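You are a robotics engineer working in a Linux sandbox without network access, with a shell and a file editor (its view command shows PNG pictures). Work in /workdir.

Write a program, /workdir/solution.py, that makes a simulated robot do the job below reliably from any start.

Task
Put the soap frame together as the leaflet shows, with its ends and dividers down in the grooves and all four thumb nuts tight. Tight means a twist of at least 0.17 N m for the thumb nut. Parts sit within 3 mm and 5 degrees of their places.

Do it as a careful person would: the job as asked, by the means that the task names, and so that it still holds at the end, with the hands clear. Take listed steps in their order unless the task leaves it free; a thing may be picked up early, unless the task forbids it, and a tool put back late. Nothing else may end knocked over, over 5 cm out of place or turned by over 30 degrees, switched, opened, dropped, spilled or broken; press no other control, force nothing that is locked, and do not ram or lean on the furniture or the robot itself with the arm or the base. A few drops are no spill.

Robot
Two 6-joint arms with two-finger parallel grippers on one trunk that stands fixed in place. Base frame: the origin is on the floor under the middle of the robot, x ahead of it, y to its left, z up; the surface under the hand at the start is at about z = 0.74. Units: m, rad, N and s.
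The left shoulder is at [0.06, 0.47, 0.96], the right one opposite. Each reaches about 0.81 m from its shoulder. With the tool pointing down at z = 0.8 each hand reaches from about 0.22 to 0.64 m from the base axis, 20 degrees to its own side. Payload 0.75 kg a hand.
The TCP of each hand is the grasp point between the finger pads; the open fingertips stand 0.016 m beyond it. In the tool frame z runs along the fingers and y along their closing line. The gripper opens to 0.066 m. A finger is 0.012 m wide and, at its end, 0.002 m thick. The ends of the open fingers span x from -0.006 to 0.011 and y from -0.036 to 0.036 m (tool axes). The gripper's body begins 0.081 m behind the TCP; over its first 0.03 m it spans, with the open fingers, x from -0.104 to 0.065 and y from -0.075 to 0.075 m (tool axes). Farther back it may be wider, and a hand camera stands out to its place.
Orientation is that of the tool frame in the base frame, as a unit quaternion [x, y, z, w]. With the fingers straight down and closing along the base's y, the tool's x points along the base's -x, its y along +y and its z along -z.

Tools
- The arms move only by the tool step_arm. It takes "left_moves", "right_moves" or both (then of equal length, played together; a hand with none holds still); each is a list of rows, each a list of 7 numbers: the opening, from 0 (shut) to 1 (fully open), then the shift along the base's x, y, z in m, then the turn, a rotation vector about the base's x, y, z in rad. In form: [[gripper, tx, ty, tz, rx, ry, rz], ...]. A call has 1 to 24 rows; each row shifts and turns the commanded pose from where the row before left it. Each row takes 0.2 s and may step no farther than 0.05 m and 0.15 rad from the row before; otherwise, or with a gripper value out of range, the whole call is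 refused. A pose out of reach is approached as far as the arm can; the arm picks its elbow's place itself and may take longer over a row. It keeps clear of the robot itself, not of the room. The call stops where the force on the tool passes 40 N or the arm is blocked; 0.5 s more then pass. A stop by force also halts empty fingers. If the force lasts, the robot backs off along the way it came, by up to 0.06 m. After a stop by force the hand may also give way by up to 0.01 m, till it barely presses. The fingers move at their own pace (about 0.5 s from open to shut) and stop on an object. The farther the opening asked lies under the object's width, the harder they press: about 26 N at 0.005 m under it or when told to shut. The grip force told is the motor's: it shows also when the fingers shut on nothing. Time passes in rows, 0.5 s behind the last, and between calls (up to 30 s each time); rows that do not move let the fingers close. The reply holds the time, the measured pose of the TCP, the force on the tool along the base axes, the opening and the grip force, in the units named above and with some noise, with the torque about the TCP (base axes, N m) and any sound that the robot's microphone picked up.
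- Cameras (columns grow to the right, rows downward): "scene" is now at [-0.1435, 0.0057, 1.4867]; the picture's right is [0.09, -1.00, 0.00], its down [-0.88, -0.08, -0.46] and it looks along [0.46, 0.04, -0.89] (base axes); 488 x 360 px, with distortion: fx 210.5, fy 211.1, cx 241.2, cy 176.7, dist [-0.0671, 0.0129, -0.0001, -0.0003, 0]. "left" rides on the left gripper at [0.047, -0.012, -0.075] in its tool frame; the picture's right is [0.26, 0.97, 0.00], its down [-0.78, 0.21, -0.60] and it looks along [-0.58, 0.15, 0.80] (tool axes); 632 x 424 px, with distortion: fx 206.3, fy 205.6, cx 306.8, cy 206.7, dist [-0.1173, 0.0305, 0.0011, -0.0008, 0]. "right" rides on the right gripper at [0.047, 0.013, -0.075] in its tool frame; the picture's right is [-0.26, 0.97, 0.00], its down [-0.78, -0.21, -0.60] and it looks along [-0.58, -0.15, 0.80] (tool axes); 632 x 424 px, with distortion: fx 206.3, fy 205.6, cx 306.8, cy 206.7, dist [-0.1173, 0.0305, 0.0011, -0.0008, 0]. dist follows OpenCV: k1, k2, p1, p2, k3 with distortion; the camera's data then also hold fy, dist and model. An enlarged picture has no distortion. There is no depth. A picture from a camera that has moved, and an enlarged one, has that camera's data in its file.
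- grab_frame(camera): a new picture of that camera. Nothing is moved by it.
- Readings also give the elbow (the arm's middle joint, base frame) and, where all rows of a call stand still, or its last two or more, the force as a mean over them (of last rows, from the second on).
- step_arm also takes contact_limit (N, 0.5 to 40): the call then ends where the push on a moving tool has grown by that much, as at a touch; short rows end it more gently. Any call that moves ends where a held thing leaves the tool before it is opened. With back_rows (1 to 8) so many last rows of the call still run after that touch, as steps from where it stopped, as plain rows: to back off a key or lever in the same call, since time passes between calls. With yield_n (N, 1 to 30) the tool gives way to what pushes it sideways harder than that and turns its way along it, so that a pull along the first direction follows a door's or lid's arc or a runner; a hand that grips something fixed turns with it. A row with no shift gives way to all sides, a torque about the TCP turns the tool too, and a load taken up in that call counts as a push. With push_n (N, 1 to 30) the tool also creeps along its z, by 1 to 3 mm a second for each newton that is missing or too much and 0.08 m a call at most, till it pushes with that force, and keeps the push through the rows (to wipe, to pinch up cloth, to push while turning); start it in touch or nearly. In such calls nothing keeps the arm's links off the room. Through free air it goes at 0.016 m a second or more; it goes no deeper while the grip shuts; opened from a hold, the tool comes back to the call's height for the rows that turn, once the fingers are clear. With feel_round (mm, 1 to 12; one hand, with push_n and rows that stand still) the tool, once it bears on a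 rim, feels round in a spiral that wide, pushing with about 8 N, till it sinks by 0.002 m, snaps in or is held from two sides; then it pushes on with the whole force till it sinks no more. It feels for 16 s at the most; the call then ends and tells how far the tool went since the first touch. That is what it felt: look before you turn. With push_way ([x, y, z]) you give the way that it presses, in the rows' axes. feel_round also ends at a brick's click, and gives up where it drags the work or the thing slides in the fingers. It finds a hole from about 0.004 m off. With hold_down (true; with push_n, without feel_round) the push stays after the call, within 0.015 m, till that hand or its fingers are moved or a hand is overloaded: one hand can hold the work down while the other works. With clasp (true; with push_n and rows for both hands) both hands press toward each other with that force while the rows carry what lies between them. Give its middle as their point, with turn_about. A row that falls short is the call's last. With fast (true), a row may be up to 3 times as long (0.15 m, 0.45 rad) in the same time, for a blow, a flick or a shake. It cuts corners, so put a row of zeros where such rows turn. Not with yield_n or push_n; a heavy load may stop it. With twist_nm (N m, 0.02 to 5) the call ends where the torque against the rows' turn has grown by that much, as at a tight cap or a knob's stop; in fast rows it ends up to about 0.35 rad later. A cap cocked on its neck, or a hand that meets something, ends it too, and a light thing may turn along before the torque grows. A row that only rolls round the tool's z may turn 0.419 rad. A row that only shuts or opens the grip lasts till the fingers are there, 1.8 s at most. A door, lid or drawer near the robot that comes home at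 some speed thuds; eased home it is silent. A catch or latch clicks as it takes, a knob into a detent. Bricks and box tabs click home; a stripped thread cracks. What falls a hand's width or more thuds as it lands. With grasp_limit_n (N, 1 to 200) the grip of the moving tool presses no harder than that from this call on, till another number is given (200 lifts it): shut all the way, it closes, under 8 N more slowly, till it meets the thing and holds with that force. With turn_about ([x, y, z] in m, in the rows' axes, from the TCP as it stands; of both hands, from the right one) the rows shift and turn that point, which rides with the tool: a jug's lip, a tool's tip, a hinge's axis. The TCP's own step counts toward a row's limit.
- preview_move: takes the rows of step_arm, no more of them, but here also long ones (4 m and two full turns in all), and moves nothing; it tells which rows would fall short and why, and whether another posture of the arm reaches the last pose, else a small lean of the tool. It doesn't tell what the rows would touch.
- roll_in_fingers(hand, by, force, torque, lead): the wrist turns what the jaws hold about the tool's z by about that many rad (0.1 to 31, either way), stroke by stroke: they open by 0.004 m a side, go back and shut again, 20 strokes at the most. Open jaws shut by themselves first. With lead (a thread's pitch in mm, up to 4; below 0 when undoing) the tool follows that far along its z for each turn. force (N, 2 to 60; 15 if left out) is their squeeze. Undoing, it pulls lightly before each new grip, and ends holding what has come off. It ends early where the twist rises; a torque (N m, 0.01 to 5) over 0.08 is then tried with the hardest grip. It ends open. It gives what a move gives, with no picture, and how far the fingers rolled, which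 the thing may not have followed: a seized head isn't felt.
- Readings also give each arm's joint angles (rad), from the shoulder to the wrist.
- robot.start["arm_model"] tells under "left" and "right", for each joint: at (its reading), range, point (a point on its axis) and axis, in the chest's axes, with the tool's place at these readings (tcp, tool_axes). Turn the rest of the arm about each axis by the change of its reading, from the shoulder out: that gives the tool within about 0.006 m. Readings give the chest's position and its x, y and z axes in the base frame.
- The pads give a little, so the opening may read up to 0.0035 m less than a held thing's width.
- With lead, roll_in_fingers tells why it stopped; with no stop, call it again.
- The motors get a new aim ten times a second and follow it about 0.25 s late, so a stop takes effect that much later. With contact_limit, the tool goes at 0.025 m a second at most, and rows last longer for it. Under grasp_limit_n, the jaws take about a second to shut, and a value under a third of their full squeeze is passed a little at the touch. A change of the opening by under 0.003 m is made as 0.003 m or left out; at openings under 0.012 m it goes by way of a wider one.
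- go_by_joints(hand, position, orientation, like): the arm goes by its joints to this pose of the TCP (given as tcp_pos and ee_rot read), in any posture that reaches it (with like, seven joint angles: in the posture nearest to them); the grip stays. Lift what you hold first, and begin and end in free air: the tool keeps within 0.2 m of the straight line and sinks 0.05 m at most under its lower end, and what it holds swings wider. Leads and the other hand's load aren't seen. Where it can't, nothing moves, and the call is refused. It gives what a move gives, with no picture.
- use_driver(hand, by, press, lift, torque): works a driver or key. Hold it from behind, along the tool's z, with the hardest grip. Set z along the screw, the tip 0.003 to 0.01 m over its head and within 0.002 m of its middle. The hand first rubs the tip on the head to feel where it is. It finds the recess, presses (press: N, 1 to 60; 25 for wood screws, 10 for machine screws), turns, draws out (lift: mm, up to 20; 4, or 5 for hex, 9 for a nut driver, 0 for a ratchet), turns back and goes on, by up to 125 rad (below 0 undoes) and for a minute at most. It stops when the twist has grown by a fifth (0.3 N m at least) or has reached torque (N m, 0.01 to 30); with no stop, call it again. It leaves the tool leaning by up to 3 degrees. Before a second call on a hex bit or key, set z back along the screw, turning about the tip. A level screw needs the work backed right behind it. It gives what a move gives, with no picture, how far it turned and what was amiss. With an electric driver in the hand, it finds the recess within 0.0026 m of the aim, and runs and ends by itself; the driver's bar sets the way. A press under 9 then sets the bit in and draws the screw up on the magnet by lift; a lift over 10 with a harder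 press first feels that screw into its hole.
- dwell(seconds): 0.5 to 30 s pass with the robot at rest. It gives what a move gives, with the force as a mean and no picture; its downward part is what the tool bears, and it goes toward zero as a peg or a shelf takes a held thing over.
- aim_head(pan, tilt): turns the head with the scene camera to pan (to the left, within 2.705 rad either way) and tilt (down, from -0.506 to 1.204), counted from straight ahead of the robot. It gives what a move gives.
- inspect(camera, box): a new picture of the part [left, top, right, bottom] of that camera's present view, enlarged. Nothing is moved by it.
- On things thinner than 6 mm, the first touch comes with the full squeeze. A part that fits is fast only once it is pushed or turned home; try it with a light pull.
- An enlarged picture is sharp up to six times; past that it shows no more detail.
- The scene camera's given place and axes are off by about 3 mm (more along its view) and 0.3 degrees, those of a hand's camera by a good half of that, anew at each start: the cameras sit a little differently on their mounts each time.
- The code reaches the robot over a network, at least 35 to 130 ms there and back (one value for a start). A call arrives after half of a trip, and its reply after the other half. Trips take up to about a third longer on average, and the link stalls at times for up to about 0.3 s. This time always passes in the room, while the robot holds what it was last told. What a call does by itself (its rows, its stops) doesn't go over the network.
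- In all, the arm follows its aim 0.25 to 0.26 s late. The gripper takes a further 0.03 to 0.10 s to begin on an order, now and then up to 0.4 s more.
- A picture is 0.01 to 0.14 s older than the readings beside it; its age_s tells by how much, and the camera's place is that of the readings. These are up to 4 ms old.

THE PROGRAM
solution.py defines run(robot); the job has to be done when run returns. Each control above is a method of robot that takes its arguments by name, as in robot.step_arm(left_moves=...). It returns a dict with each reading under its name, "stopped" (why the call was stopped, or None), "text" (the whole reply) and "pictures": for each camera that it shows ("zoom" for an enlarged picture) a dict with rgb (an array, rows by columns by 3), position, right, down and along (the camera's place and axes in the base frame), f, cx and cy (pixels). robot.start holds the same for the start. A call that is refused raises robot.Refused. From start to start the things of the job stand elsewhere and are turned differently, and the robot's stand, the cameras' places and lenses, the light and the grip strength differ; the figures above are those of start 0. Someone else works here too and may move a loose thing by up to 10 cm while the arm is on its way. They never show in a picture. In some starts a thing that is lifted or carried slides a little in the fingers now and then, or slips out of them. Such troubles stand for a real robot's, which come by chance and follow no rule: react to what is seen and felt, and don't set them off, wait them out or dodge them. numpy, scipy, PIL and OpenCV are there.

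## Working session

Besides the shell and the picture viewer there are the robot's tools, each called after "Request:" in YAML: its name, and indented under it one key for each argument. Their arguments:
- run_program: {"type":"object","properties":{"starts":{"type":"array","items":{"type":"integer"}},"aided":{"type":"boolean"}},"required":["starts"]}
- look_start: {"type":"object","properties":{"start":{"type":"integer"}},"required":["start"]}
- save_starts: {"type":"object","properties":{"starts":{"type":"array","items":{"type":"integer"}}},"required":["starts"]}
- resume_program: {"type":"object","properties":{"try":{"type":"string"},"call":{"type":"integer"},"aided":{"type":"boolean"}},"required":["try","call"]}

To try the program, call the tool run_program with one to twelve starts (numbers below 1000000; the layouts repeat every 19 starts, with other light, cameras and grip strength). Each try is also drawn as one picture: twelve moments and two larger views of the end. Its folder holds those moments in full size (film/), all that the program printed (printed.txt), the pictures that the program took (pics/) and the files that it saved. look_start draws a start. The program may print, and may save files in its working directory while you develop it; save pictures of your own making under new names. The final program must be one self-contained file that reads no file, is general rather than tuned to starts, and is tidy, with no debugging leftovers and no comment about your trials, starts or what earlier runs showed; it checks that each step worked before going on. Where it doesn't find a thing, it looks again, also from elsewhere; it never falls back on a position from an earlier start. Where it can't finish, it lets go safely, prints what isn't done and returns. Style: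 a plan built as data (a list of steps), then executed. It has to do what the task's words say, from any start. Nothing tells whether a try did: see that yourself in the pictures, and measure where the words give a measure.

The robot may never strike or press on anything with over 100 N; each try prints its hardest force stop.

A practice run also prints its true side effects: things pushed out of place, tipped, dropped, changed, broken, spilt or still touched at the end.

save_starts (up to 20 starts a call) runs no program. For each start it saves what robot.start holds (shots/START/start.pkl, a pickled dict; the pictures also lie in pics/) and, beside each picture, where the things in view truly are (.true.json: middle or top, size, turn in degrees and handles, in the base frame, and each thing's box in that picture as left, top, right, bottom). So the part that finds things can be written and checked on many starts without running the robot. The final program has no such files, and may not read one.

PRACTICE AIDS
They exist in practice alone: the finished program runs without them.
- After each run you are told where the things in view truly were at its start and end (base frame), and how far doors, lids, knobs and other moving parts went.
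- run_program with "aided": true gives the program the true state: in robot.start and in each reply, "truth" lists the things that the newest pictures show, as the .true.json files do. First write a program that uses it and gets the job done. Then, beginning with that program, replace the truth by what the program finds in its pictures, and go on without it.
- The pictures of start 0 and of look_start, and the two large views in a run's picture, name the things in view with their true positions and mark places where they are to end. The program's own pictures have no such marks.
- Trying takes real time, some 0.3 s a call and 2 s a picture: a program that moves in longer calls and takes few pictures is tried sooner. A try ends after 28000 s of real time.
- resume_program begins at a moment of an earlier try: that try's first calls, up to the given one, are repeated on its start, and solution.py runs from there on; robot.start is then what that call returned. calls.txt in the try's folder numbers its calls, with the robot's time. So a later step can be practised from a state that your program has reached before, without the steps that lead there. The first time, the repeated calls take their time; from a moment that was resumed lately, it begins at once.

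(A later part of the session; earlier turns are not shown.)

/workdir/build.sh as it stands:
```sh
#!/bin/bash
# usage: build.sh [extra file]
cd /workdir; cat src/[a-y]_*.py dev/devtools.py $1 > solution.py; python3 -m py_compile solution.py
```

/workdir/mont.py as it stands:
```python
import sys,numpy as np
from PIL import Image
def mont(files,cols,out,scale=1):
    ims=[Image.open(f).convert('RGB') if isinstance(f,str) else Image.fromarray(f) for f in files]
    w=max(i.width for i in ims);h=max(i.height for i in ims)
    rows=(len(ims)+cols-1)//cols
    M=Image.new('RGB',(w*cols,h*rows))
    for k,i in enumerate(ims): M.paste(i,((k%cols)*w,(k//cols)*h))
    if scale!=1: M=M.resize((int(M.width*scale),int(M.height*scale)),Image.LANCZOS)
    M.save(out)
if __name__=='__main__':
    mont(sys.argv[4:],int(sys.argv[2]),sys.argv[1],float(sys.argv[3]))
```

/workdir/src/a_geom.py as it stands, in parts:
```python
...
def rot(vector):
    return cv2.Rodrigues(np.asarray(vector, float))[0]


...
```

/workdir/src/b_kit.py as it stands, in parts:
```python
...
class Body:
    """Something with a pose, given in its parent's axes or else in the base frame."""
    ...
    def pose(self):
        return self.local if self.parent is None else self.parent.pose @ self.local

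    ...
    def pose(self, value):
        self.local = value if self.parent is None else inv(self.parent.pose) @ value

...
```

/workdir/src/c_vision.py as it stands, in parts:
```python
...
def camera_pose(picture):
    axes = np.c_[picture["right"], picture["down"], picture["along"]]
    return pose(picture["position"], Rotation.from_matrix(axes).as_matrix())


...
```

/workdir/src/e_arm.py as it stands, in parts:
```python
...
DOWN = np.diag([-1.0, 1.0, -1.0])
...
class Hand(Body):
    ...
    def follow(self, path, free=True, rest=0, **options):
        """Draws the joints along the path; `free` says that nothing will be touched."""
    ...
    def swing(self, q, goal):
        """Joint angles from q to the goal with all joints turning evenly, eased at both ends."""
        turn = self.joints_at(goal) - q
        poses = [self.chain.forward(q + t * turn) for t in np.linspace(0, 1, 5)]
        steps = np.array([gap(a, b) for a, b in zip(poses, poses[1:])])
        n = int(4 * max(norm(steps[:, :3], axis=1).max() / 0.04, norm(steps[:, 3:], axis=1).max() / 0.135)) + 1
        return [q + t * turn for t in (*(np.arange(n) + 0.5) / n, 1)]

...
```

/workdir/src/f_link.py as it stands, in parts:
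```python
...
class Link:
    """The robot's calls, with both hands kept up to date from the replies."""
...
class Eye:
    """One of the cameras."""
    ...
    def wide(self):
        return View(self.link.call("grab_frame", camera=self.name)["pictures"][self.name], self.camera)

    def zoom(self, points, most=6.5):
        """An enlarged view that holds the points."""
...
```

```bash
cd /workdir && cat dev/x5.py dev/devtools.py dev/lib.py dev/x4.py dev/x7.py
```

```text
def run(robot):
    link=Link(robot)
    try: exp(robot,link)
    finally: pickle.dump(link.log,open('log.pkl','wb'))
def draw(fit,name,k=1.5):
    out=[];i=0
    for e in fit.sets:
        im=cv2.resize(e.view.rgb.clip(0,255).astype('u1'),None,fx=k,fy=k,interpolation=cv2.INTER_CUBIC)
        for p in e.pixels:
            cv2.circle(im,tuple(int(v) for v in ((p+0.5)*k-0.5)*16),16,(0,255,0) if fit.matched[i] else (255,0,0),-1,cv2.LINE_AA,4);i+=1
        out.append(np.pad(im,((0,int(424*k)-im.shape[0]),(0,int(632*k)-im.shape[1]),(0,0))))
    if len(out)%2: out.append(out[0]*0)
    cv2.imwrite(name,np.vstack([np.hstack(out[i:i+2]) for i in range(0,len(out),2)])[...,::-1])
def exp(robot,link):
    np.set_printoptions(precision=1)
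    L,R=link.hands
    B=from_truth(robot.start['truth']); base=B[0]; board=B[-1]
    head=Body('head',camera_pose(robot.start['pictures']['scene']))
    S=Eye(link,'scene',head)
    tips=Body('fingertips')
    for h in (L,R):
        tips.parent=h
        f=Fit([h.eye.lens],[tips],[tips],{h.eye.camera:spread(2.2,0.1)});print(h.eye.camera.local[:3,3]/MM,f.share())
    ALL=B+[L,R,*L.limbs,*R.limbs,Body('trunk')]
    def dn(p,yaw,tilt=0): return pose(p,rot(Z*yaw)@DOWN@rot(Y*tilt))
    def go(h,g): h.follow(h.swing(h.q,g))
    for h,sg in ((L,1),(R,-1)): go(h,dn([0.25,sg*0.6,1.05],0))
    V=[S.zoom(carry(b.pose,b.shape.corners)) for b in (B[0],B[1],B[5],B[-1])]
    Fit(V,B,ALL,{head:spread(4,0.4)})
    flat=lambda a,b: spread([a,a,0],[0,0,b])
    F={b:flat(1,0.4*(b.kind!='nut')) for b in B};F[head]=spread(4,.4)
    Fit(V,B,ALL,F,wide=False)
    def look(h,s=(3,1.5),part=None):
        v=h.eye.wide()
        Bs=[b for b in B if b.parent is not h]
        f=Fit([v],Bs,ALL,{h:spread(*s)})
        lo={h:spread(1,.5)}
        if part: lo[part]=flat(2,1*(part.kind!='nut'))
        f=Fit([v],Bs,ALL,lo);h.learn_error()
        print(link.n,'look',show(h.error),round(f.share(),2))
    def pick(h,part,grasp):
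        h.opening=THICK[part.kind]+0.024
        go(h,shifted(part.pose@grasp,Z*0.1));look(h,(6,3),part)
        h.move(shifted(part.pose@grasp,Z*0.03));look(h,part=part)
        h.move(part.pose@grasp,pace=0.01);n=link.n
        h.settle(part.pose@grasp,spread([.7,.7,1.2],1));print('at grasp',link.n-n,show(offset(part.pose@grasp,h.pose)))
        h.grip(0);print('width',h.width)
        part.attach(h);part.local[1,3]=0
        h.move(shifted(h.pose,Z*(0.94-h.place[2])))
    k=[0]
    def align_look(h,part,goal,first):
        pts=carry(goal,part.shape.corners)
        V=[h.eye.wide(),h.eye.zoom(carry(h.pose,[[a,b,.03] for a in(-.03,.06) for b in(-.03,.03)])),S.zoom(pts)]
        lo={h:spread(2,1) if first else spread(.7,.3),part:spread([2,.7,2],[1,3,1]) if first else spread(1,[.5,2,.5]),base:flat(1,.4)}
        f=Fit(V,B,ALL,lo);h.learn_error();k[0]+=1;draw(f,f'fit{k[0]}.jpg')
        print(link.n,k[0],'align err',show(h.error),'inhand',show(offset(f.before[part],part.local)),'base',show(offset(f.before[base],base.local))[[0,1,5]],round(f.share(part),2),round(f.share(base),2))
    def insert(h,part,seat,entry,slack):
        for attempt in range(6):
            goal=lambda: base.pose@shifted(seat,Z*entry)
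            if attempt==0:
                go(h,shifted(goal()@inv(part.local),Z*0.03));align_look(h,part,goal(),True)
            h.move(shifted(goal()@inv(part.local),Z*0.005),pace=0.008)
            align_look(h,part,goal(),False)
            n=link.n;ok=h.settle(goal()@inv(part.local),slack,part.local[:3,3],sinking=True)
            o=offset(goal(),part.pose);print(' settled',ok,link.n-n,show(o))
            h.sink(o[2]+0.006,part.local[:3,3]);o=offset(goal(),part.pose);print(' sunk',show(o))
            if o[2]<-0.004 or part.kind=='nut': return True
            h.sink(-0.008)
    for i,part in enumerate(B[1:3]):
        seat=level([0,(-STUD_Y,STUD_Y)[i],BASE[2]],np.pi*i)
        G=[dn([0,0,0.054],yaw)@pose([-0.0035,0,0]) for yaw in (0,np.pi)]
        g=min(G,key=lambda g:max(abs(L.joints_at(p@g)[5]) for p in (part.pose,base.pose@seat)))
        pick(L,part,g)
        if not insert(L,part,seat,STUD_TOP-BASE[2],spread([.3,.3,3],[.8,.8,.15])): return
        for z in (0.05,0.025,-0.003):
            L.move(base.pose@shifted(seat,Z*z)@inv(part.local),pace=0.006,free=False);print(' down',z,show(offset(base.pose@seat,part.pose)))
        L.relax();L.grip(0.04);part.attach(base);part.local=seat
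        L.move(shifted(L.pose,Z*0.06))
        V=[L.eye.wide(),S.zoom(carry(base.pose,base.shape.corners))]
        f=Fit(V,B,ALL,{L:spread(2,1),base:flat(2,1),part:spread(1,.3)});L.learn_error();print('placed',show(offset(seat,part.local)),show(offset(f.before[base],base.local)),f.share(part))
    nut=min([b for b in B if b.kind=='nut'],key=lambda b:b.place[0]);nut.pose=level(nut.place,0)
    g=dn([0,0,0.019],0)@pose([-0.001,0,0])
    L.move(shifted(L.pose,Z*0.04));pick(L,nut,g)
    seat=level([STUD_X,-STUD_Y,BASE[2]+WALL],-yaw_of(base.pose))
    insert(L,nut,seat,STUD_TOP-BASE[2]-WALL,spread([.3,.3,3],[.8,.8,5]))
    print('CALL',link.n)
    for i in range(5):
        r=link.call('roll_in_fingers',hand='left',by=3.0 if i==0 else 31,lead=1.0,torque=0.25)
        print([l for l in r['text'].split('\n') if not l.startswith(('left_','right','chest','head'))],show(offset(base.pose@seat,nut.pose)),L.width)
        L.eye.zoom(carry(L.pose,[[a,b,.015] for a in(-.02,.02) for b in(-.03,.03)]))
        if r['stopped']: break
    L.rejoin();L.opening=0.05;L.move(shifted(L.pose,Z*0.06));L.eye.wide()

import pickle, time
np.set_printoptions(precision=2,suppress=True,linewidth=200)
def show(t): return np.r_[t[:3]/MM,t[3:]/DEG]
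KIND={'studded frame base':'base','grooved side':'side','end board':'end','divider':'divider','thumb nut':'nut','soap frame work board':'board'}
def from_truth(tr):
    return [Body(KIND[t['name']],level([*t['centre'][:2],BOARD_Z if KIND[t['name']]=='board' else t['foot_top_z'][0]],(t['yaw']+(90 if KIND[t['name']] in('end','divider') else 0))*DEG)) for t in tr if t['name'] in KIND]
def draw(fit,name,k=1.5):
    out=[];i=0
    for e in fit.sets:
        im=cv2.resize(e.view.rgb.clip(0,255).astype('u1'),None,fx=k,fy=k,interpolation=cv2.INTER_CUBIC)
        for p in e.pixels:
            cv2.circle(im,tuple(int(v) for v in ((p+0.5)*k-0.5)*16),16,(0,255,0) if fit.matched[i] else (255,0,0),-1,cv2.LINE_AA,4);i+=1
        out.append(np.pad(im,((0,int(424*k)-im.shape[0]),(0,int(632*k)-im.shape[1]),(0,0))))
    if not out: return
    if len(out)%2: out.append(out[0]*0)
    cv2.imwrite(name,np.vstack([np.hstack(out[i:i+2]) for i in range(0,len(out),2)])[...,::-1])
import glob,json,pickle,sys,time
from PIL import Image
sys.path.insert(0,'/workdir')
from mont import mont
for f in sorted(glob.glob('/workdir/src/[a-y]_*.py')): exec(compile(open(f).read(),f,'exec'))
np.set_printoptions(precision=2,suppress=True,linewidth=200)
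def load(f):
    f=f.replace('.png','')
    c=json.load(open(f+'.json'));c['rgb']=np.array(Image.open(f+'.png').convert('RGB'));return c
def show(t): return np.r_[t[:3]/MM,t[3:]/DEG]
def draw(fit,k=2):
    out=[];i=0
    for e in fit.sets:
        im=cv2.resize(e.view.rgb.clip(0,255).astype('u1'),None,fx=k,fy=k,interpolation=cv2.INTER_CUBIC)
        for p in e.pixels:
            cv2.circle(im,tuple(int(v) for v in ((p+0.5)*k-0.5)*16),16,(0,255,0) if fit.matched[i] else (255,0,0),-1,cv2.LINE_AA,4);i+=1
        out.append(im)
    return out
KIND={'studded frame base':'base','grooved side':'side','end board':'end','divider':'divider','thumb nut':'nut','soap frame work board':'board'}
def truth_bodies(s):
    T={}
    for c in ['scene','left','right']:
        for t in json.load(open(f'/workdir/shots/{s%19}/pics/000_{c}.true.json'))['things']: T[(t['name'],tuple(t['centre']))]=t
    B=[]
    for t in T.values():
        k=KIND.get(t['name'])
        if k: B.append(Body(k,level([*t['centre'][:2],BOARD_Z if k=='board' else t['foot_top_z'][0]],(t['yaw']+(90 if k in('end','divider') else 0))*DEG)))
    return B
def run(robot):
    link=Link(robot)
    try: exp(robot,link)
    finally: pickle.dump(link.log,open('log.pkl','wb'))
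def exp(robot,link):
    np.set_printoptions(precision=1)
    L,R=link.hands
    head=Body('head',camera_pose(robot.start['pictures']['scene']))
    S=Eye(link,'scene',head)
    def dn(p,yaw,tilt=0): return pose(p,rot(Z*yaw)@DOWN@rot(Y*tilt))
    def fr(h):
        q=h.q.copy();lag=[]
        for sg in (1,-1,1,-1):
            w=sg*np.array([1,1,-1,1,1,1])
            h.send([h.chain.forward(q+w*k) for k in (0.02,0.035,0.04,0.04)]);lag.append((h.chain.inverse(h.aim)-h.q)*1000)
        lag=np.array(lag)
        print(h.name[0],round(norm((h.place-h.chain.shoulder)[:2]),2),'sag',lag.mean(0),'d',abs(lag[::2].mean(0)-lag[1::2].mean(0))/2)
    for h,sg in ((L,1),(R,-1)):
        h.move(dn([0.45,sg*0.1,0.95],0));fr(h)
        h.move(dn([0.25,sg*0.6,1.05],0));fr(h)
    S.wide()
    for x in (0.28,0.56):
        for y in (0.52,0.13,-0.26):
            S.zoom([[x+a,y+b,0.75] for a in (-.14,.14) for b in (-.2,.2)])
class Fake:
    def __init__(s,robot):
        s.r=robot;s.start=pickle.load(open('/workdir/shots/0/start.pkl','rb'))
    def __getattr__(s,n): return getattr(s.r,n)
def run(robot):
    print(list(robot.start)[-4:], __name__)
    link=Link(Fake(robot))
    for h in link.hands: h.take_reading(robot.start)
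    L=link.hands[0]
    L.rejoin()
    L.opening=0
    try: exp(robot,link)
    finally: pickle.dump(link.log,open('log.pkl','wb'))
def exp(robot,link):
    np.set_printoptions(precision=1)
    L,R=link.hands
    T0=L.read
    def st(tag):
        r=link.last
        print(link.n,tag,r['time_s'],show(gap(T0,L.read))[:3],'q6 %.3f lag %.0f tz %.2f w %.1f'%(L.q[5],(L.chain.inverse(L.aim)-L.q)[5]*1e3,r['left_wrist_torque'][2],L.width*1e3),r['stopped'] or '',[l for l in r['text'].split('\n') if 'ound' in l] or '')
    def roll(a,step=0.41,**o):
        try: L.roll(a,step,**o)
        except Setback as e: return e
    L.relax();st('relax')
    for i in range(6):
        T=L.pose
        L.grip(0.036)
        roll(L.q[5]-2.7)
        L.settle(pose(T[:3,3]-Z*0.0003,T[:3,:3]@rot(Z*offset(T,L.pose)[5])),spread([.5,.5,1],[1,1,5]),tries=3)
        L.eye.zoom(carry(L.pose,[[a,b,.015] for a in(-.02,.02) for b in(-.03,.03)]))
        L.grip(0);st('shut')
        s=None
        for a in ([5.4] if i<2 else [0.15]*36):
            roll(a)
            if (L.chain.inverse(L.aim)-L.q)[5]<-0.03: s=1;break
        st('turned')
        if s: break
    for k in range(30):
        roll(0.02);st(' wind')
        if abs(link.last['left_wrist_torque'][2])>0.6: break
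    for k in range(10): roll(-0.015);st(' unwind')
    L.grip(0.05);L.move(shifted(L.pose,Z*0.06));L.eye.wide()
```

View /workdir/start0/pics/000_scene.png

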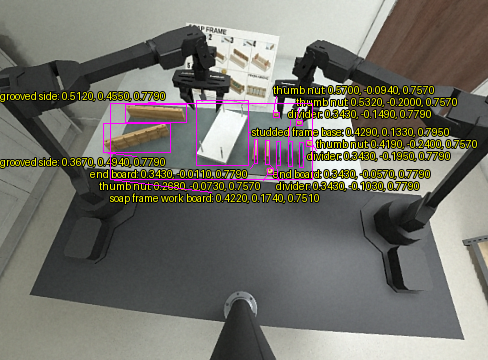

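```bash
cd /workdir && cat tab.py && python3 tab.py; cat mont.py; ls runs/009_start0/pics; cat runs/009_start0/pics/*scene*.json | head -c 1500; cat shots/0/pics/000_scene.true.json | head -c 3000
```

```text
import json,pickle,numpy as np
from PIL import Image
for s in range(20):
    T={}
    for c in ['scene','left','right']:
        for t in json.load(open(f'shots/{s}/pics/000_{c}.true.json'))['things']:
            T[(t['name'],tuple(t['centre']))]=t
    d=pickle.load(open(f'shots/{s}/start.pkl','rb'))
    print('---',s,d['left_tcp_pos'],d['right_tcp_pos'],d['head pan, tilt'],d['chest position'])
    by={}
    for (n,c),t in T.items(): by.setdefault(n,[]).append(t)
    for n,ts in by.items():
        print('  ',n[:12],ts[0]['size'],' '.join(f"({t['centre'][0]:.3f},{t['centre'][1]:.3f},{t['foot_top_z'][0]:.3f},{t['yaw']:.0f})" for t in ts))
ims=[pickle.load(open(f'shots/{s}/start.pkl','rb'))['pictures']['scene']['rgb'] for s in range(20)]
Image.fromarray(np.vstack([np.hstack(ims[i*4:i*4+4]) for i in range(5)])).save('pics/all_scene.png')
--- 0 [0.3172, 0.1552, 1.0306] [0.3319, -0.1185, 1.0051] [0.091, 1.091] [-0.0, -0.0001, 0.9599]
   studded fram [0.27, 0.13, 0.093] (0.429,0.133,0.749,165)
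   grooved side [0.26, 0.018, 0.06] (0.367,0.494,0.749,115) (0.512,0.455,0.749,-90)
   end board [0.009, 0.078, 0.06] (0.343,-0.011,0.749,-90) (0.343,-0.057,0.749,-90)
   divider [0.004, 0.078, 0.06] (0.343,-0.103,0.749,-90) (0.343,-0.149,0.749,-90) (0.343,-0.195,0.749,-90)
   thumb nut [0.024, 0.024, 0.016] (0.532,-0.200,0.749,-163) (0.570,-0.094,0.749,151) (0.419,-0.240,0.749,-116) (0.268,-0.073,0.749,-89)
   soap frame w [0.84, 0.34, 0.023] (0.422,0.174,0.740,-90)
--- 1 [0.2829, 0.0557, 1.0539] [0.346, -0.2345, 1.0854] [0.208, 0.86] [0.0001, 0.0001, 0.96]
   studded fram [0.27, 0.13, 0.093] (0.479,0.046,0.749,6)
   grooved side [0.26, 0.018, 0.06] (0.367,0.334,0.749,-87) (0.530,0.416,0.749,-152)
   end board [0.009, 0.078, 0.06] (0.413,-0.085,0.749,-91) (0.412,-0.131,0.749,-91)
   divider [0.004, 0.078, 0.06] (0.411,-0.177,0.749,-91) (0.410,-0.223,0.749,-91) (0.409,-0.269,0.749,-91)
   thumb nut [0.024, 0.024, 0.016] (0.445,0.187,0.749,144) (0.548,-0.125,0.749,99) (0.458,-0.336,0.736,-1) (0.643,-0.133,0.749,-130)
   soap frame w [0.84, 0.34, 0.023] (0.496,0.099,0.740,-91)
--- 2 [0.319, 0.1521, 1.0387] [0.3362, -0.1039, 0.9869] [-0.002, 0.997] [0.0001, -0.0, 0.96]
   studded fram [0.27, 0.13, 0.093] (0.436,0.147,0.749,-88)
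   grooved side [0.26, 0.018, 0.06] (0.293,0.363,0.749,-102) (0.506,0.462,0.749,-110)
   end board [0.009, 0.078, 0.06] (0.362,-0.040,0.749,-88) (0.364,-0.086,0.749,-88)
   divider [0.004, 0.078, 0.06] (0.365,-0.132,0.749,-88) (0.367,-0.178,0.749,-88) (0.368,-0.224,0.749,-88)
   thumb nut [0.024, 0.024, 0.016] (0.587,-0.080,0.749,-166) (0.585,0.102,0.749,-98) (0.350,-0.297,0.740,33) (0.493,-0.198,0.749,-103)
   soap frame w [0.84, 0.34, 0.023] (0.436,0.147,0.740,-88)
--- 3 [0.3466, 0.2318, 1.0001] [0.2777, -0.0759, 1.0772] [0.401, 0.956] [0.0002, -0.0002, 0.9599]
   studded fram [0.27, 0.13, 0.093] (0.439,0.220,0.749,-90)
   grooved side [0.26, 0.018, 0.06] (0.404,0.531,0.749,-140) (0.592,0.319,0.749,89)
   end board [0.009, 0.078, 0.06] (0.361,0.035,0.749,-90) (0.361,-0.011,0.749,-90)
   divider [0.004, 0.078, 0.06] (0.362,-0.057,0.749,-90) (0.362,-0.103,0.749,-90) (0.362,-0.149,0.749,-90)
   thumb nut [0.024, 0.024, 0.016] (0.574,0.027,0.749,38) (0.280,0.066,0.749,58) (0.282,-0.209,0.735,-172) (0.443,-0.171,0.749,-16)
   soap frame w [0.84, 0.34, 0.023] (0.439,0.220,0.740,-90)
   soap frame l [0.42, 0.193, 0.265] (0.744,0.125,0.740,-84)
--- 4 [0.363, 0.2051, 0.9909] [0.3399, -0.0903, 1.024] [0.414, 0.916] [0.0001, 0.0, 0.9601]
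   studded fram [0.27, 0.13, 0.093] (0.378,0.207,0.749,-115)
   grooved side [0.26, 0.018, 0.06] (0.427,0.489,0.749,-25) (0.550,0.245,0.749,102)
   end board [0.009, 0.078, 0.06] (0.345,-0.036,0.749,-91) (0.344,-0.082,0.749,-91)
   divider [0.004, 0.078, 0.06] (0.343,-0.128,0.749,-91) (0.343,-0.174,0.749,-91) (0.342,-0.220,0.749,-91)
   thumb nut [0.024, 0.024, 0.016] (0.539,-0.217,0.749,83) (0.559,-0.075,0.749,122) (0.546,-0.021,0.749,-68) (0.292,0.000,0.749,-48)
   soap frame w [0.84, 0.34, 0.023] (0.427,0.148,0.740,-91)
   soap frame l [0.42, 0.193, 0.265] (0.765,0.202,0.740,-85)
--- 5 [0.3508, 0.0225, 0.9629] [0.3062, -0.3527, 1.0635] [0.171, 1.038] [-0.0001, -0.0002, 0.9599]
   studded fram [0.27, 0.13, 0.093] (0.428,0.033,0.749,-90)
   grooved side [0.26, 0.018, 0.06] (0.410,0.381,0.749,140) (0.543,0.283,0.749,-90)
   end board [0.009, 0.078, 0.06] (0.348,-0.152,0.749,-90) (0.349,-0.198,0.749,-90)
   divider [0.004, 0.078, 0.06] (0.349,-0.244,0.749,-90) (0.349,-0.290,0.749,-90) (0.349,-0.336,0.749,-90)
   thumb nut [0.024, 0.024, 0.016] (0.564,-0.055,0.749,159) (0.324,-0.365,0.749,-95) (0.280,-0.396,0.732,-152) (0.527,-0.367,0.749,-5)
   soap frame w [0.84, 0.34, 0.023] (0.428,0.033,0.740,-90)
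   soap frame l [0.42, 0.193, 0.265] (0.732,0.162,0.740,-95)
--- 6 [0.3418, 0.2401, 1.051] [0.2758, -0.0835, 1.0495] [0.155, 0.951] [-0.0, 0.0001, 0.9598]
   studded fram [0.27, 0.13, 0.093] (0.487,0.215,0.749,92)
   grooved side [0.26, 0.018, 0.06] (0.342,0.476,0.749,108) (0.561,0.478,0.749,-151)
   end board [0.009, 0.078, 0.06] (0.361,-0.022,0.749,-90) (0.361,-0.068,0.749,-90)
   divider [0.004, 0.078, 0.06] (0.361,-0.114,0.749,-90) (0.361,-0.160,0.749,-90) (0.361,-0.206,0.749,-90)
   thumb nut [0.024, 0.024, 0.016] (0.280,-0.107,0.749,-137) (0.338,0.108,0.749,-10) (0.556,0.016,0.749,-144) (0.386,-0.292,0.740,102)
   soap frame w [0.84, 0.34, 0.023] (0.442,0.162,0.740,-90)
--- 7 [0.369, 0.2914, 1.0232] [0.3494, -0.0377, 0.9639] [0.222, 0.826] [-0.0, -0.0, 0.9601]
   studded fram [0.27, 0.13, 0.093] (0.392,0.185,0.749,-89)
   grooved side [0.26, 0.018, 0.06] (0.271,0.432,0.749,-89) (0.448,0.495,0.749,66)
   end board [0.009, 0.078, 0.06] (0.317,-0.002,0.749,-89) (0.318,-0.048,0.749,-89)
   divider [0.004, 0.078, 0.06] (0.319,-0.094,0.749,-89) (0.320,-0.140,0.749,-89) (0.321,-0.186,0.749,-89)
   thumb nut [0.024, 0.024, 0.016] (0.500,0.330,0.749,147) (0.491,0.183,0.749,-161) (0.520,-0.010,0.749,-84) (0.513,-0.056,0.749,-115)
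   soap frame w [0.84, 0.34, 0.023] (0.392,0.185,0.740,-89)
   soap frame l [0.42, 0.193, 0.265] (0.726,0.102,0.740,-90)
--- 8 [0.3207, 0.1481, 1.0551] [0.2665, -0.1102, 1.0737] [0.281, 1.082] [0.0, 0.0, 0.96]
   studded fram [0.27, 0.13, 0.093] (0.361,0.103,0.749,-176)
   grooved side [0.26, 0.018, 0.06] (0.245,0.456,0.749,94) (0.359,0.335,0.749,-68)
   end board [0.009, 0.078, 0.06] (0.304,-0.013,0.749,-90) (0.304,-0.059,0.749,-90)
   divider [0.004, 0.078, 0.06] (0.304,-0.105,0.749,-90) (0.305,-0.151,0.749,-90) (0.305,-0.197,0.749,-90)
   thumb nut [0.024, 0.024, 0.016] (0.393,-0.059,0.749,21) (0.492,-0.134,0.749,172) (0.528,0.160,0.749,39) (0.487,-0.196,0.749,-105)
   soap frame w [0.84, 0.34, 0.023] (0.383,0.172,0.740,-90)
--- 9 [0.2664, 0.1119, 1.0757] [0.3156, -0.1576, 1.0373] [0.0, 1.049] [-0.0001, -0.0002, 0.9599]
   studded fram [0.27, 0.13, 0.093] (0.399,0.066,0.749,171)
   grooved side [0.26, 0.018, 0.06] (0.389,0.348,0.749,-13) (0.557,0.444,0.749,11)
   end board [0.009, 0.078, 0.06] (0.351,-0.074,0.749,-90) (0.351,-0.120,0.749,-90)
   divider [0.004, 0.078, 0.06] (0.351,-0.166,0.749,-90) (0.352,-0.212,0.749,-90) (0.352,-0.258,0.749,-90)
   thumb nut [0.024, 0.024, 0.016] (0.434,-0.263,0.749,-23) (0.575,0.015,0.749,-152) (0.558,-0.155,0.749,172) (0.542,-0.068,0.749,-59)
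   soap frame w [0.84, 0.34, 0.023] (0.429,0.111,0.740,-90)
--- 10 [0.3247, 0.1393, 1.0403] [0.2641, -0.1159, 1.088] [0.262, 0.911] [-0.0, 0.0001, 0.9599]
   studded fram [0.27, 0.13, 0.093] (0.384,0.208,0.749,-90)
   grooved side [0.26, 0.018, 0.06] (0.237,0.313,0.749,-96) (0.522,0.507,0.749,17)
   end board [0.009, 0.078, 0.06] (0.304,0.023,0.749,-90) (0.305,-0.023,0.749,-90)
   divider [0.004, 0.078, 0.06] (0.305,-0.069,0.749,-90) (0.305,-0.115,0.749,-90) (0.305,-0.161,0.749,-90)
   thumb nut [0.024, 0.024, 0.016] (0.554,-0.071,0.749,73) (0.505,-0.221,0.738,-154) (0.482,0.128,0.749,-24) (0.512,0.069,0.749,-64)
   soap frame w [0.84, 0.34, 0.023] (0.384,0.208,0.740,-90)
   soap frame l [0.42, 0.193, 0.265] (0.709,0.085,0.740,-86)
--- 11 [0.3451, 0.0697, 1.0213] [0.4184, -0.2938, 1.0219] [0.073, 0.801] [0.0001, 0.0001, 0.9599]
   studded fram [0.27, 0.13, 0.093] (0.389,0.084,0.749,95)
   grooved side [0.26, 0.018, 0.06] (0.483,0.391,0.749,87) (0.547,0.303,0.749,-88)
   end board [0.009, 0.078, 0.06] (0.365,-0.138,0.749,-88) (0.367,-0.183,0.749,-88)
   divider [0.004, 0.078, 0.06] (0.368,-0.229,0.749,-88) (0.370,-0.275,0.749,-88) (0.371,-0.321,0.749,-88)
   thumb nut [0.024, 0.024, 0.016] (0.535,0.074,0.749,-130) (0.574,-0.242,0.749,-140) (0.549,-0.318,0.749,145) (0.301,-0.351,0.749,-56)
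   soap frame w [0.84, 0.34, 0.023] (0.440,0.050,0.740,-88)
--- 12 [0.2999, 0.187, 1.0763] [0.3321, -0.1166, 1.0264] [0.422, 0.946] [0.0, 0.0, 0.9602]
   studded fram [0.27, 0.13, 0.093] (0.412,0.237,0.749,81)
   grooved side [0.26, 0.018, 0.06] (0.413,0.566,0.749,-80) (0.599,0.564,0.749,134)
   end board [0.009, 0.078, 0.06] (0.373,0.055,0.749,-90) (0.373,0.009,0.749,-90)
   divider [0.004, 0.078, 0.06] (0.373,-0.037,0.749,-90) (0.373,-0.083,0.749,-90) (0.373,-0.129,0.749,-90)
   thumb nut [0.024, 0.024, 0.016] (0.605,0.159,0.749,-88) (0.326,-0.190,0.739,175) (0.564,0.109,0.749,-165) (0.596,-0.074,0.749,81)
   soap frame w [0.84, 0.34, 0.023] (0.453,0.240,0.740,-90)
--- 13 [0.3228, 0.1445, 1.0547] [0.3657, -0.1998, 1.0359] [0.223, 1.0] [-0.0001, -0.0001, 0.9602]
   studded fram [0.27, 0.13, 0.093] (0.414,0.119,0.749,15)
   grooved side [0.26, 0.018, 0.06] (0.393,0.282,0.749,7) (0.513,0.450,0.749,171)
   end board [0.009, 0.078, 0.06] (0.348,-0.072,0.749,-91) (0.347,-0.118,0.749,-91)
   divider [0.004, 0.078, 0.06] (0.347,-0.164,0.749,-91) (0.346,-0.210,0.749,-91) (0.346,-0.256,0.749,-91)
   thumb nut [0.024, 0.024, 0.016] (0.403,-0.305,0.749,110) (0.581,-0.106,0.749,141) (0.528,-0.027,0.749,59) (0.343,-0.302,0.749,131)
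   soap frame w [0.84, 0.34, 0.023] (0.430,0.112,0.740,-91)
--- 14 [0.2863, 0.0326, 1.047] [0.4188, -0.3962, 1.0782] [0.19, 0.85] [0.0, -0.0001, 0.9599]
   studded fram [0.27, 0.13, 0.093] (0.394,0.005,0.749,-175)
   grooved side [0.26, 0.018, 0.06] (0.438,0.326,0.749,-121) (0.286,0.227,0.749,-94)
   end board [0.009, 0.078, 0.06] (0.348,-0.124,0.749,-90) (0.348,-0.170,0.749,-90)
   divider [0.004, 0.078, 0.06] (0.348,-0.216,0.749,-90) (0.348,-0.262,0.749,-90) (0.347,-0.308,0.749,-90)
   thumb nut [0.024, 0.024, 0.016] (0.386,-0.386,0.740,13) (0.539,-0.191,0.749,-133) (0.437,-0.136,0.749,-93) (0.519,-0.352,0.749,175)
   soap frame w [0.84, 0.34, 0.023] (0.430,0.061,0.740,-90)
--- 15 [0.3306, 0.1222, 1.0005] [0.3497, -0.2277, 1.0351] [0.314, 0.939] [-0.0, 0.0002, 0.96]
   studded fram [0.27, 0.13, 0.093] (0.525,0.108,0.749,88)
   grooved side [0.26, 0.018, 0.06] (0.400,0.397,0.749,103) (0.586,0.412,0.749,11)
   end board [0.009, 0.078, 0.06] (0.348,-0.097,0.749,-90) (0.348,-0.143,0.749,-90)
   divider [0.004, 0.078, 0.06] (0.347,-0.189,0.749,-90) (0.347,-0.235,0.749,-90) (0.347,-0.281,0.749,-90)
   thumb nut [0.024, 0.024, 0.016] (0.324,0.138,0.749,-66) (0.397,-0.043,0.749,13) (0.529,-0.120,0.749,-60) (0.267,-0.280,0.749,109)
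   soap frame w [0.84, 0.34, 0.023] (0.429,0.088,0.740,-90)
--- 16 [0.367, 0.1995, 1.0434] [0.3343, -0.1119, 1.044] [0.218, 0.934] [-0.0001, 0.0001, 0.96]
   studded fram [0.27, 0.13, 0.093] (0.493,0.173,0.749,-114)
   grooved side [0.26, 0.018, 0.06] (0.328,0.433,0.749,-89) (0.455,0.499,0.749,78)
   end board [0.009, 0.078, 0.06] (0.367,-0.002,0.749,-89) (0.367,-0.048,0.749,-89)
   divider [0.004, 0.078, 0.06] (0.367,-0.094,0.749,-89) (0.368,-0.140,0.749,-89) (0.368,-0.186,0.749,-89)
   thumb nut [0.024, 0.024, 0.016] (0.529,-0.048,0.749,6) (0.469,-0.130,0.749,96) (0.298,-0.061,0.749,4) (0.548,-0.148,0.749,136)
   soap frame w [0.84, 0.34, 0.023] (0.445,0.184,0.740,-89)
   soap frame l [0.42, 0.193, 0.265] (0.763,0.161,0.740,-97)
--- 17 [0.2959, 0.1932, 1.0922] [0.3354, -0.1066, 1.0299] [0.035, 0.937] [0.0, -0.0002, 0.96]
   studded fram [0.27, 0.13, 0.093] (0.441,0.222,0.749,-18)
   grooved side [0.26, 0.018, 0.06] (0.444,0.499,0.749,94) (0.529,0.492,0.749,-106)
   end board [0.009, 0.078, 0.06] (0.389,0.000,0.749,-90) (0.389,-0.046,0.749,-90)
   divider [0.004, 0.078, 0.06] (0.389,-0.092,0.749,-90) (0.389,-0.138,0.749,-90) (0.389,-0.184,0.749,-90)
   thumb nut [0.024, 0.024, 0.016] (0.591,-0.069,0.749,35) (0.537,-0.100,0.749,-53) (0.353,0.066,0.749,-30) (0.576,-0.204,0.749,93)
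   soap frame w [0.84, 0.34, 0.023] (0.468,0.185,0.740,-90)
--- 18 [0.2878, 0.0174, 1.0458] [0.3917, -0.2757, 1.0095] [0.087, 0.955] [-0.0001, -0.0, 0.96]
   studded fram [0.27, 0.13, 0.093] (0.415,0.066,0.749,-172)
   grooved side [0.26, 0.018, 0.06] (0.351,0.342,0.749,-90) (0.486,0.317,0.749,-55)
   end board [0.009, 0.078, 0.06] (0.356,-0.122,0.749,-90) (0.356,-0.168,0.749,-90)
   divider [0.004, 0.078, 0.06] (0.357,-0.214,0.749,-90) (0.357,-0.260,0.749,-90) (0.357,-0.306,0.749,-90)
   thumb nut [0.024, 0.024, 0.016] (0.581,-0.135,0.749,124) (0.557,-0.307,0.749,102) (0.434,-0.258,0.749,-131) (0.569,-0.247,0.749,-98)
   soap frame w [0.84, 0.34, 0.023] (0.435,0.064,0.740,-90)
--- 19 [0.3684, 0.1953, 0.9923] [0.3318, -0.1195, 1.0228] [0.208, 0.771] [0.0, -0.0001, 0.9601]
   studded fram [0.27, 0.13, 0.093] (0.429,0.133,0.749,165)
   grooved side [0.26, 0.018, 0.06] (0.367,0.494,0.749,115) (0.512,0.455,0.749,-90)
   end board [0.009, 0.078, 0.06] (0.343,-0.011,0.749,-90) (0.343,-0.057,0.749,-90)
   divider [0.004, 0.078, 0.06] (0.343,-0.103,0.749,-90) (0.343,-0.149,0.749,-90) (0.343,-0.195,0.749,-90)
   thumb nut [0.024, 0.024, 0.016] (0.532,-0.200,0.749,-163) (0.570,-0.094,0.749,151) (0.419,-0.240,0.749,-116) (0.268,-0.073,0.749,-89)
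   soap frame w [0.84, 0.34, 0.023] (0.422,0.174,0.740,-90)
   soap frame l [0.42, 0.193, 0.265] (0.758,0.142,0.740,-100)
import sys,numpy as np
from PIL import Image
def mont(files,cols,out,scale=1):
    ims=[Image.open(f).convert('RGB') if isinstance(f,str) else Image.fromarray(f) for f in files]
    w=max(i.width for i in ims);h=max(i.height for i in ims)
    rows=(len(ims)+cols-1)//cols
    M=Image.new('RGB',(w*cols,h*rows))
    for k,i in enumerate(ims): M.paste(i,((k%cols)*w,(k//cols)*h))
    if scale!=1: M=M.resize((int(M.width*scale),int(M.height*scale)),Image.LANCZOS)
    M.save(out)
if __name__=='__main__':
    mont(sys.argv[4:],int(sys.argv[2]),sys.argv[1],float(sys.argv[3]))
000_left.json
000_left.png
000_right.json
000_right.png
000_scene.json
000_scene.png
027_scene.json
027_scene.png
028_zoom.json
028_zoom.png
029_zoom.json
029_zoom.png
030_zoom.json
030_zoom.png
031_zoom.json
031_zoom.png
032_zoom.json
032_zoom.png
033_zoom.json
033_zoom.png
{"position": [-0.1435, 0.0057, 1.4867], "right": [0.0901, -0.9959, 0.0], "down": [-0.8831, -0.0799, -0.4624], "along": [0.4605, 0.0416, -0.8867], "f": 210.5, "cx": 241.2, "cy": 176.7, "fy": 211.1, "dist": [-0.0671, 0.0129, -0.0001, -0.0003, 0], "model": "radial", "age_s": 0.038}{"position": [-0.1435, 0.0057, 1.4867], "right": [0.0901, -0.9959, 0.0], "down": [-0.8831, -0.0798, -0.4624], "along": [0.4605, 0.0416, -0.8867], "f": 210.5, "cx": 241.2, "cy": 176.7, "fy": 211.1, "dist": [-0.0671, 0.0129, -0.0001, -0.0003, 0], "model": "radial", "age_s": 0.036}{"time_s": 0.0, "things": [{"name": "studded frame base", "centre": [0.429, 0.133, 0.795], "size": [0.27, 0.13, 0.093], "yaw": 165.0, "tilt": 0, "foot_top_z": [0.749, 0.842], "box": [196, 100, 248, 165]}, {"name": "grooved side", "centre": [0.367, 0.494, 0.779], "size":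 [0.26, 0.018, 0.06], "yaw": 115.0, "tilt": 0, "foot_top_z": [0.749, 0.809], "box": [103, 123, 170, 152]}, {"name": "grooved side", "centre": [0.512, 0.455, 0.779], "size": [0.26, 0.018, 0.06], "yaw": -90.0, "tilt": 0, "foot_top_z": [0.749, 0.809], "box": [125, 104, 186, 122]}, {"name": "end board", "centre": [0.343, -0.011, 0.779], "size": [0.009, 0.078, 0.06], "yaw": -90.0, "tilt": 0, "foot_top_z": [0.749, 0.809], "box": [254, 139, 257, 163]}, {"name": "end board", "centre": [0.343, -0.057, 0.779], "size": [0.009, 0.078, 0.06], "yaw": -90.0, "tilt": 0, "foot_top_z": [0.749, 0.809], "box": [265, 140, 269, 164]}, {"name": "divider", "centre": [0.343, -0.103, 0.779], "size": [0.004, 0.078, 0.06], "yaw": -90.0, "tilt": 0, "foot_top_z": [0.749, 0.809], "box": [276, 141, 280, 165]}, {"name": "divider", "centre": [0.343, -0.149, 0.779], "size": [0.004, 0.078, 0.06], "yaw": -90.0, "tilt": 0, "foot_top_z": [0.749, 0.809], "box": [288, 141, 292, 166]}, {"name": "divider", "centre": [0.343, -0.195, 0.779], "size": [0.004, 0.078, 0.06], "yaw": -90.0, "tilt": 0, "foot_top_z": [0.749, 0.809], "box": [299, 142, 303, 167]}, {"name": "thumb nut", "centre": [0.532, -0.2, 0.757], "size": [0.024, 0.024, 0.016], "yaw": -163.0, "tilt": 0, "foot_top_z": [0.749, 0.765], "box": [296, 120, 302, 125]}, {"name": "thumb nut", "centre": [0.57, -0.094, 0.757], "size": [0.024, 0.024, 0.016], "yaw": 151.0, "tilt": 0, "foot_top_z": [0.749, 0.765], "box": [273, 112, 279, 117]}, {"name": "thumb nut", "centre": [0.419, -0.24, 0.757], "size": [0.024, 0.024, 0.016], "yaw": -116.0, "tilt": 0, "foot_top_z": [0.749, 0.765], "box": [306, 140, 312, 146]}, {"name": "thumb nut", "centre": [0.268, -0.073, 0.757], "size": [0.024, 0.024, 0.016], "yaw": -89.0, "tilt": 0, "foot_top_z": [0.749, 0.765], "box": [267, 168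, 273, 174]}, {"name": "soap frame work board", "centre": [0.422, 0.174, 0.751], "size": [0.84, 0.34, 0.023], "yaw": -90.0, "tilt": 0, "foot_top_z": [0.74, 0.763], "box": [110, 103, 312, 179]}]}
```

```bash
cd /workdir && cat > dev/x8.py <<'EOF'
def run(robot):
    link=Link(robot)
    L,R=link.hands
    head=Body('head',camera_pose(robot.start['pictures']['scene']))
    S=Eye(link,'scene',head)
    def dn(p,yaw,tilt=0): return pose(p,rot(Z*yaw)@DOWN@rot(Y*tilt))
    for h,sg in ((L,1),(R,-1)):
        h.follow(h.swing(h.q,dn([0.25,sg*0.6,1.05],0)))
    S.wide()
    for x in (0.28,0.56):
        for y in (0.52,0.13,-0.26):
            S.zoom([[x+a,y+b,0.75] for a in (-.14,.14) for b in (-.2,.2)])
EOF
./build.sh dev/x8.py; python3 mont.py pics/m1.png 4 0.9 runs/009_start?/pics/027_scene.png
```

```text
(no output)
```

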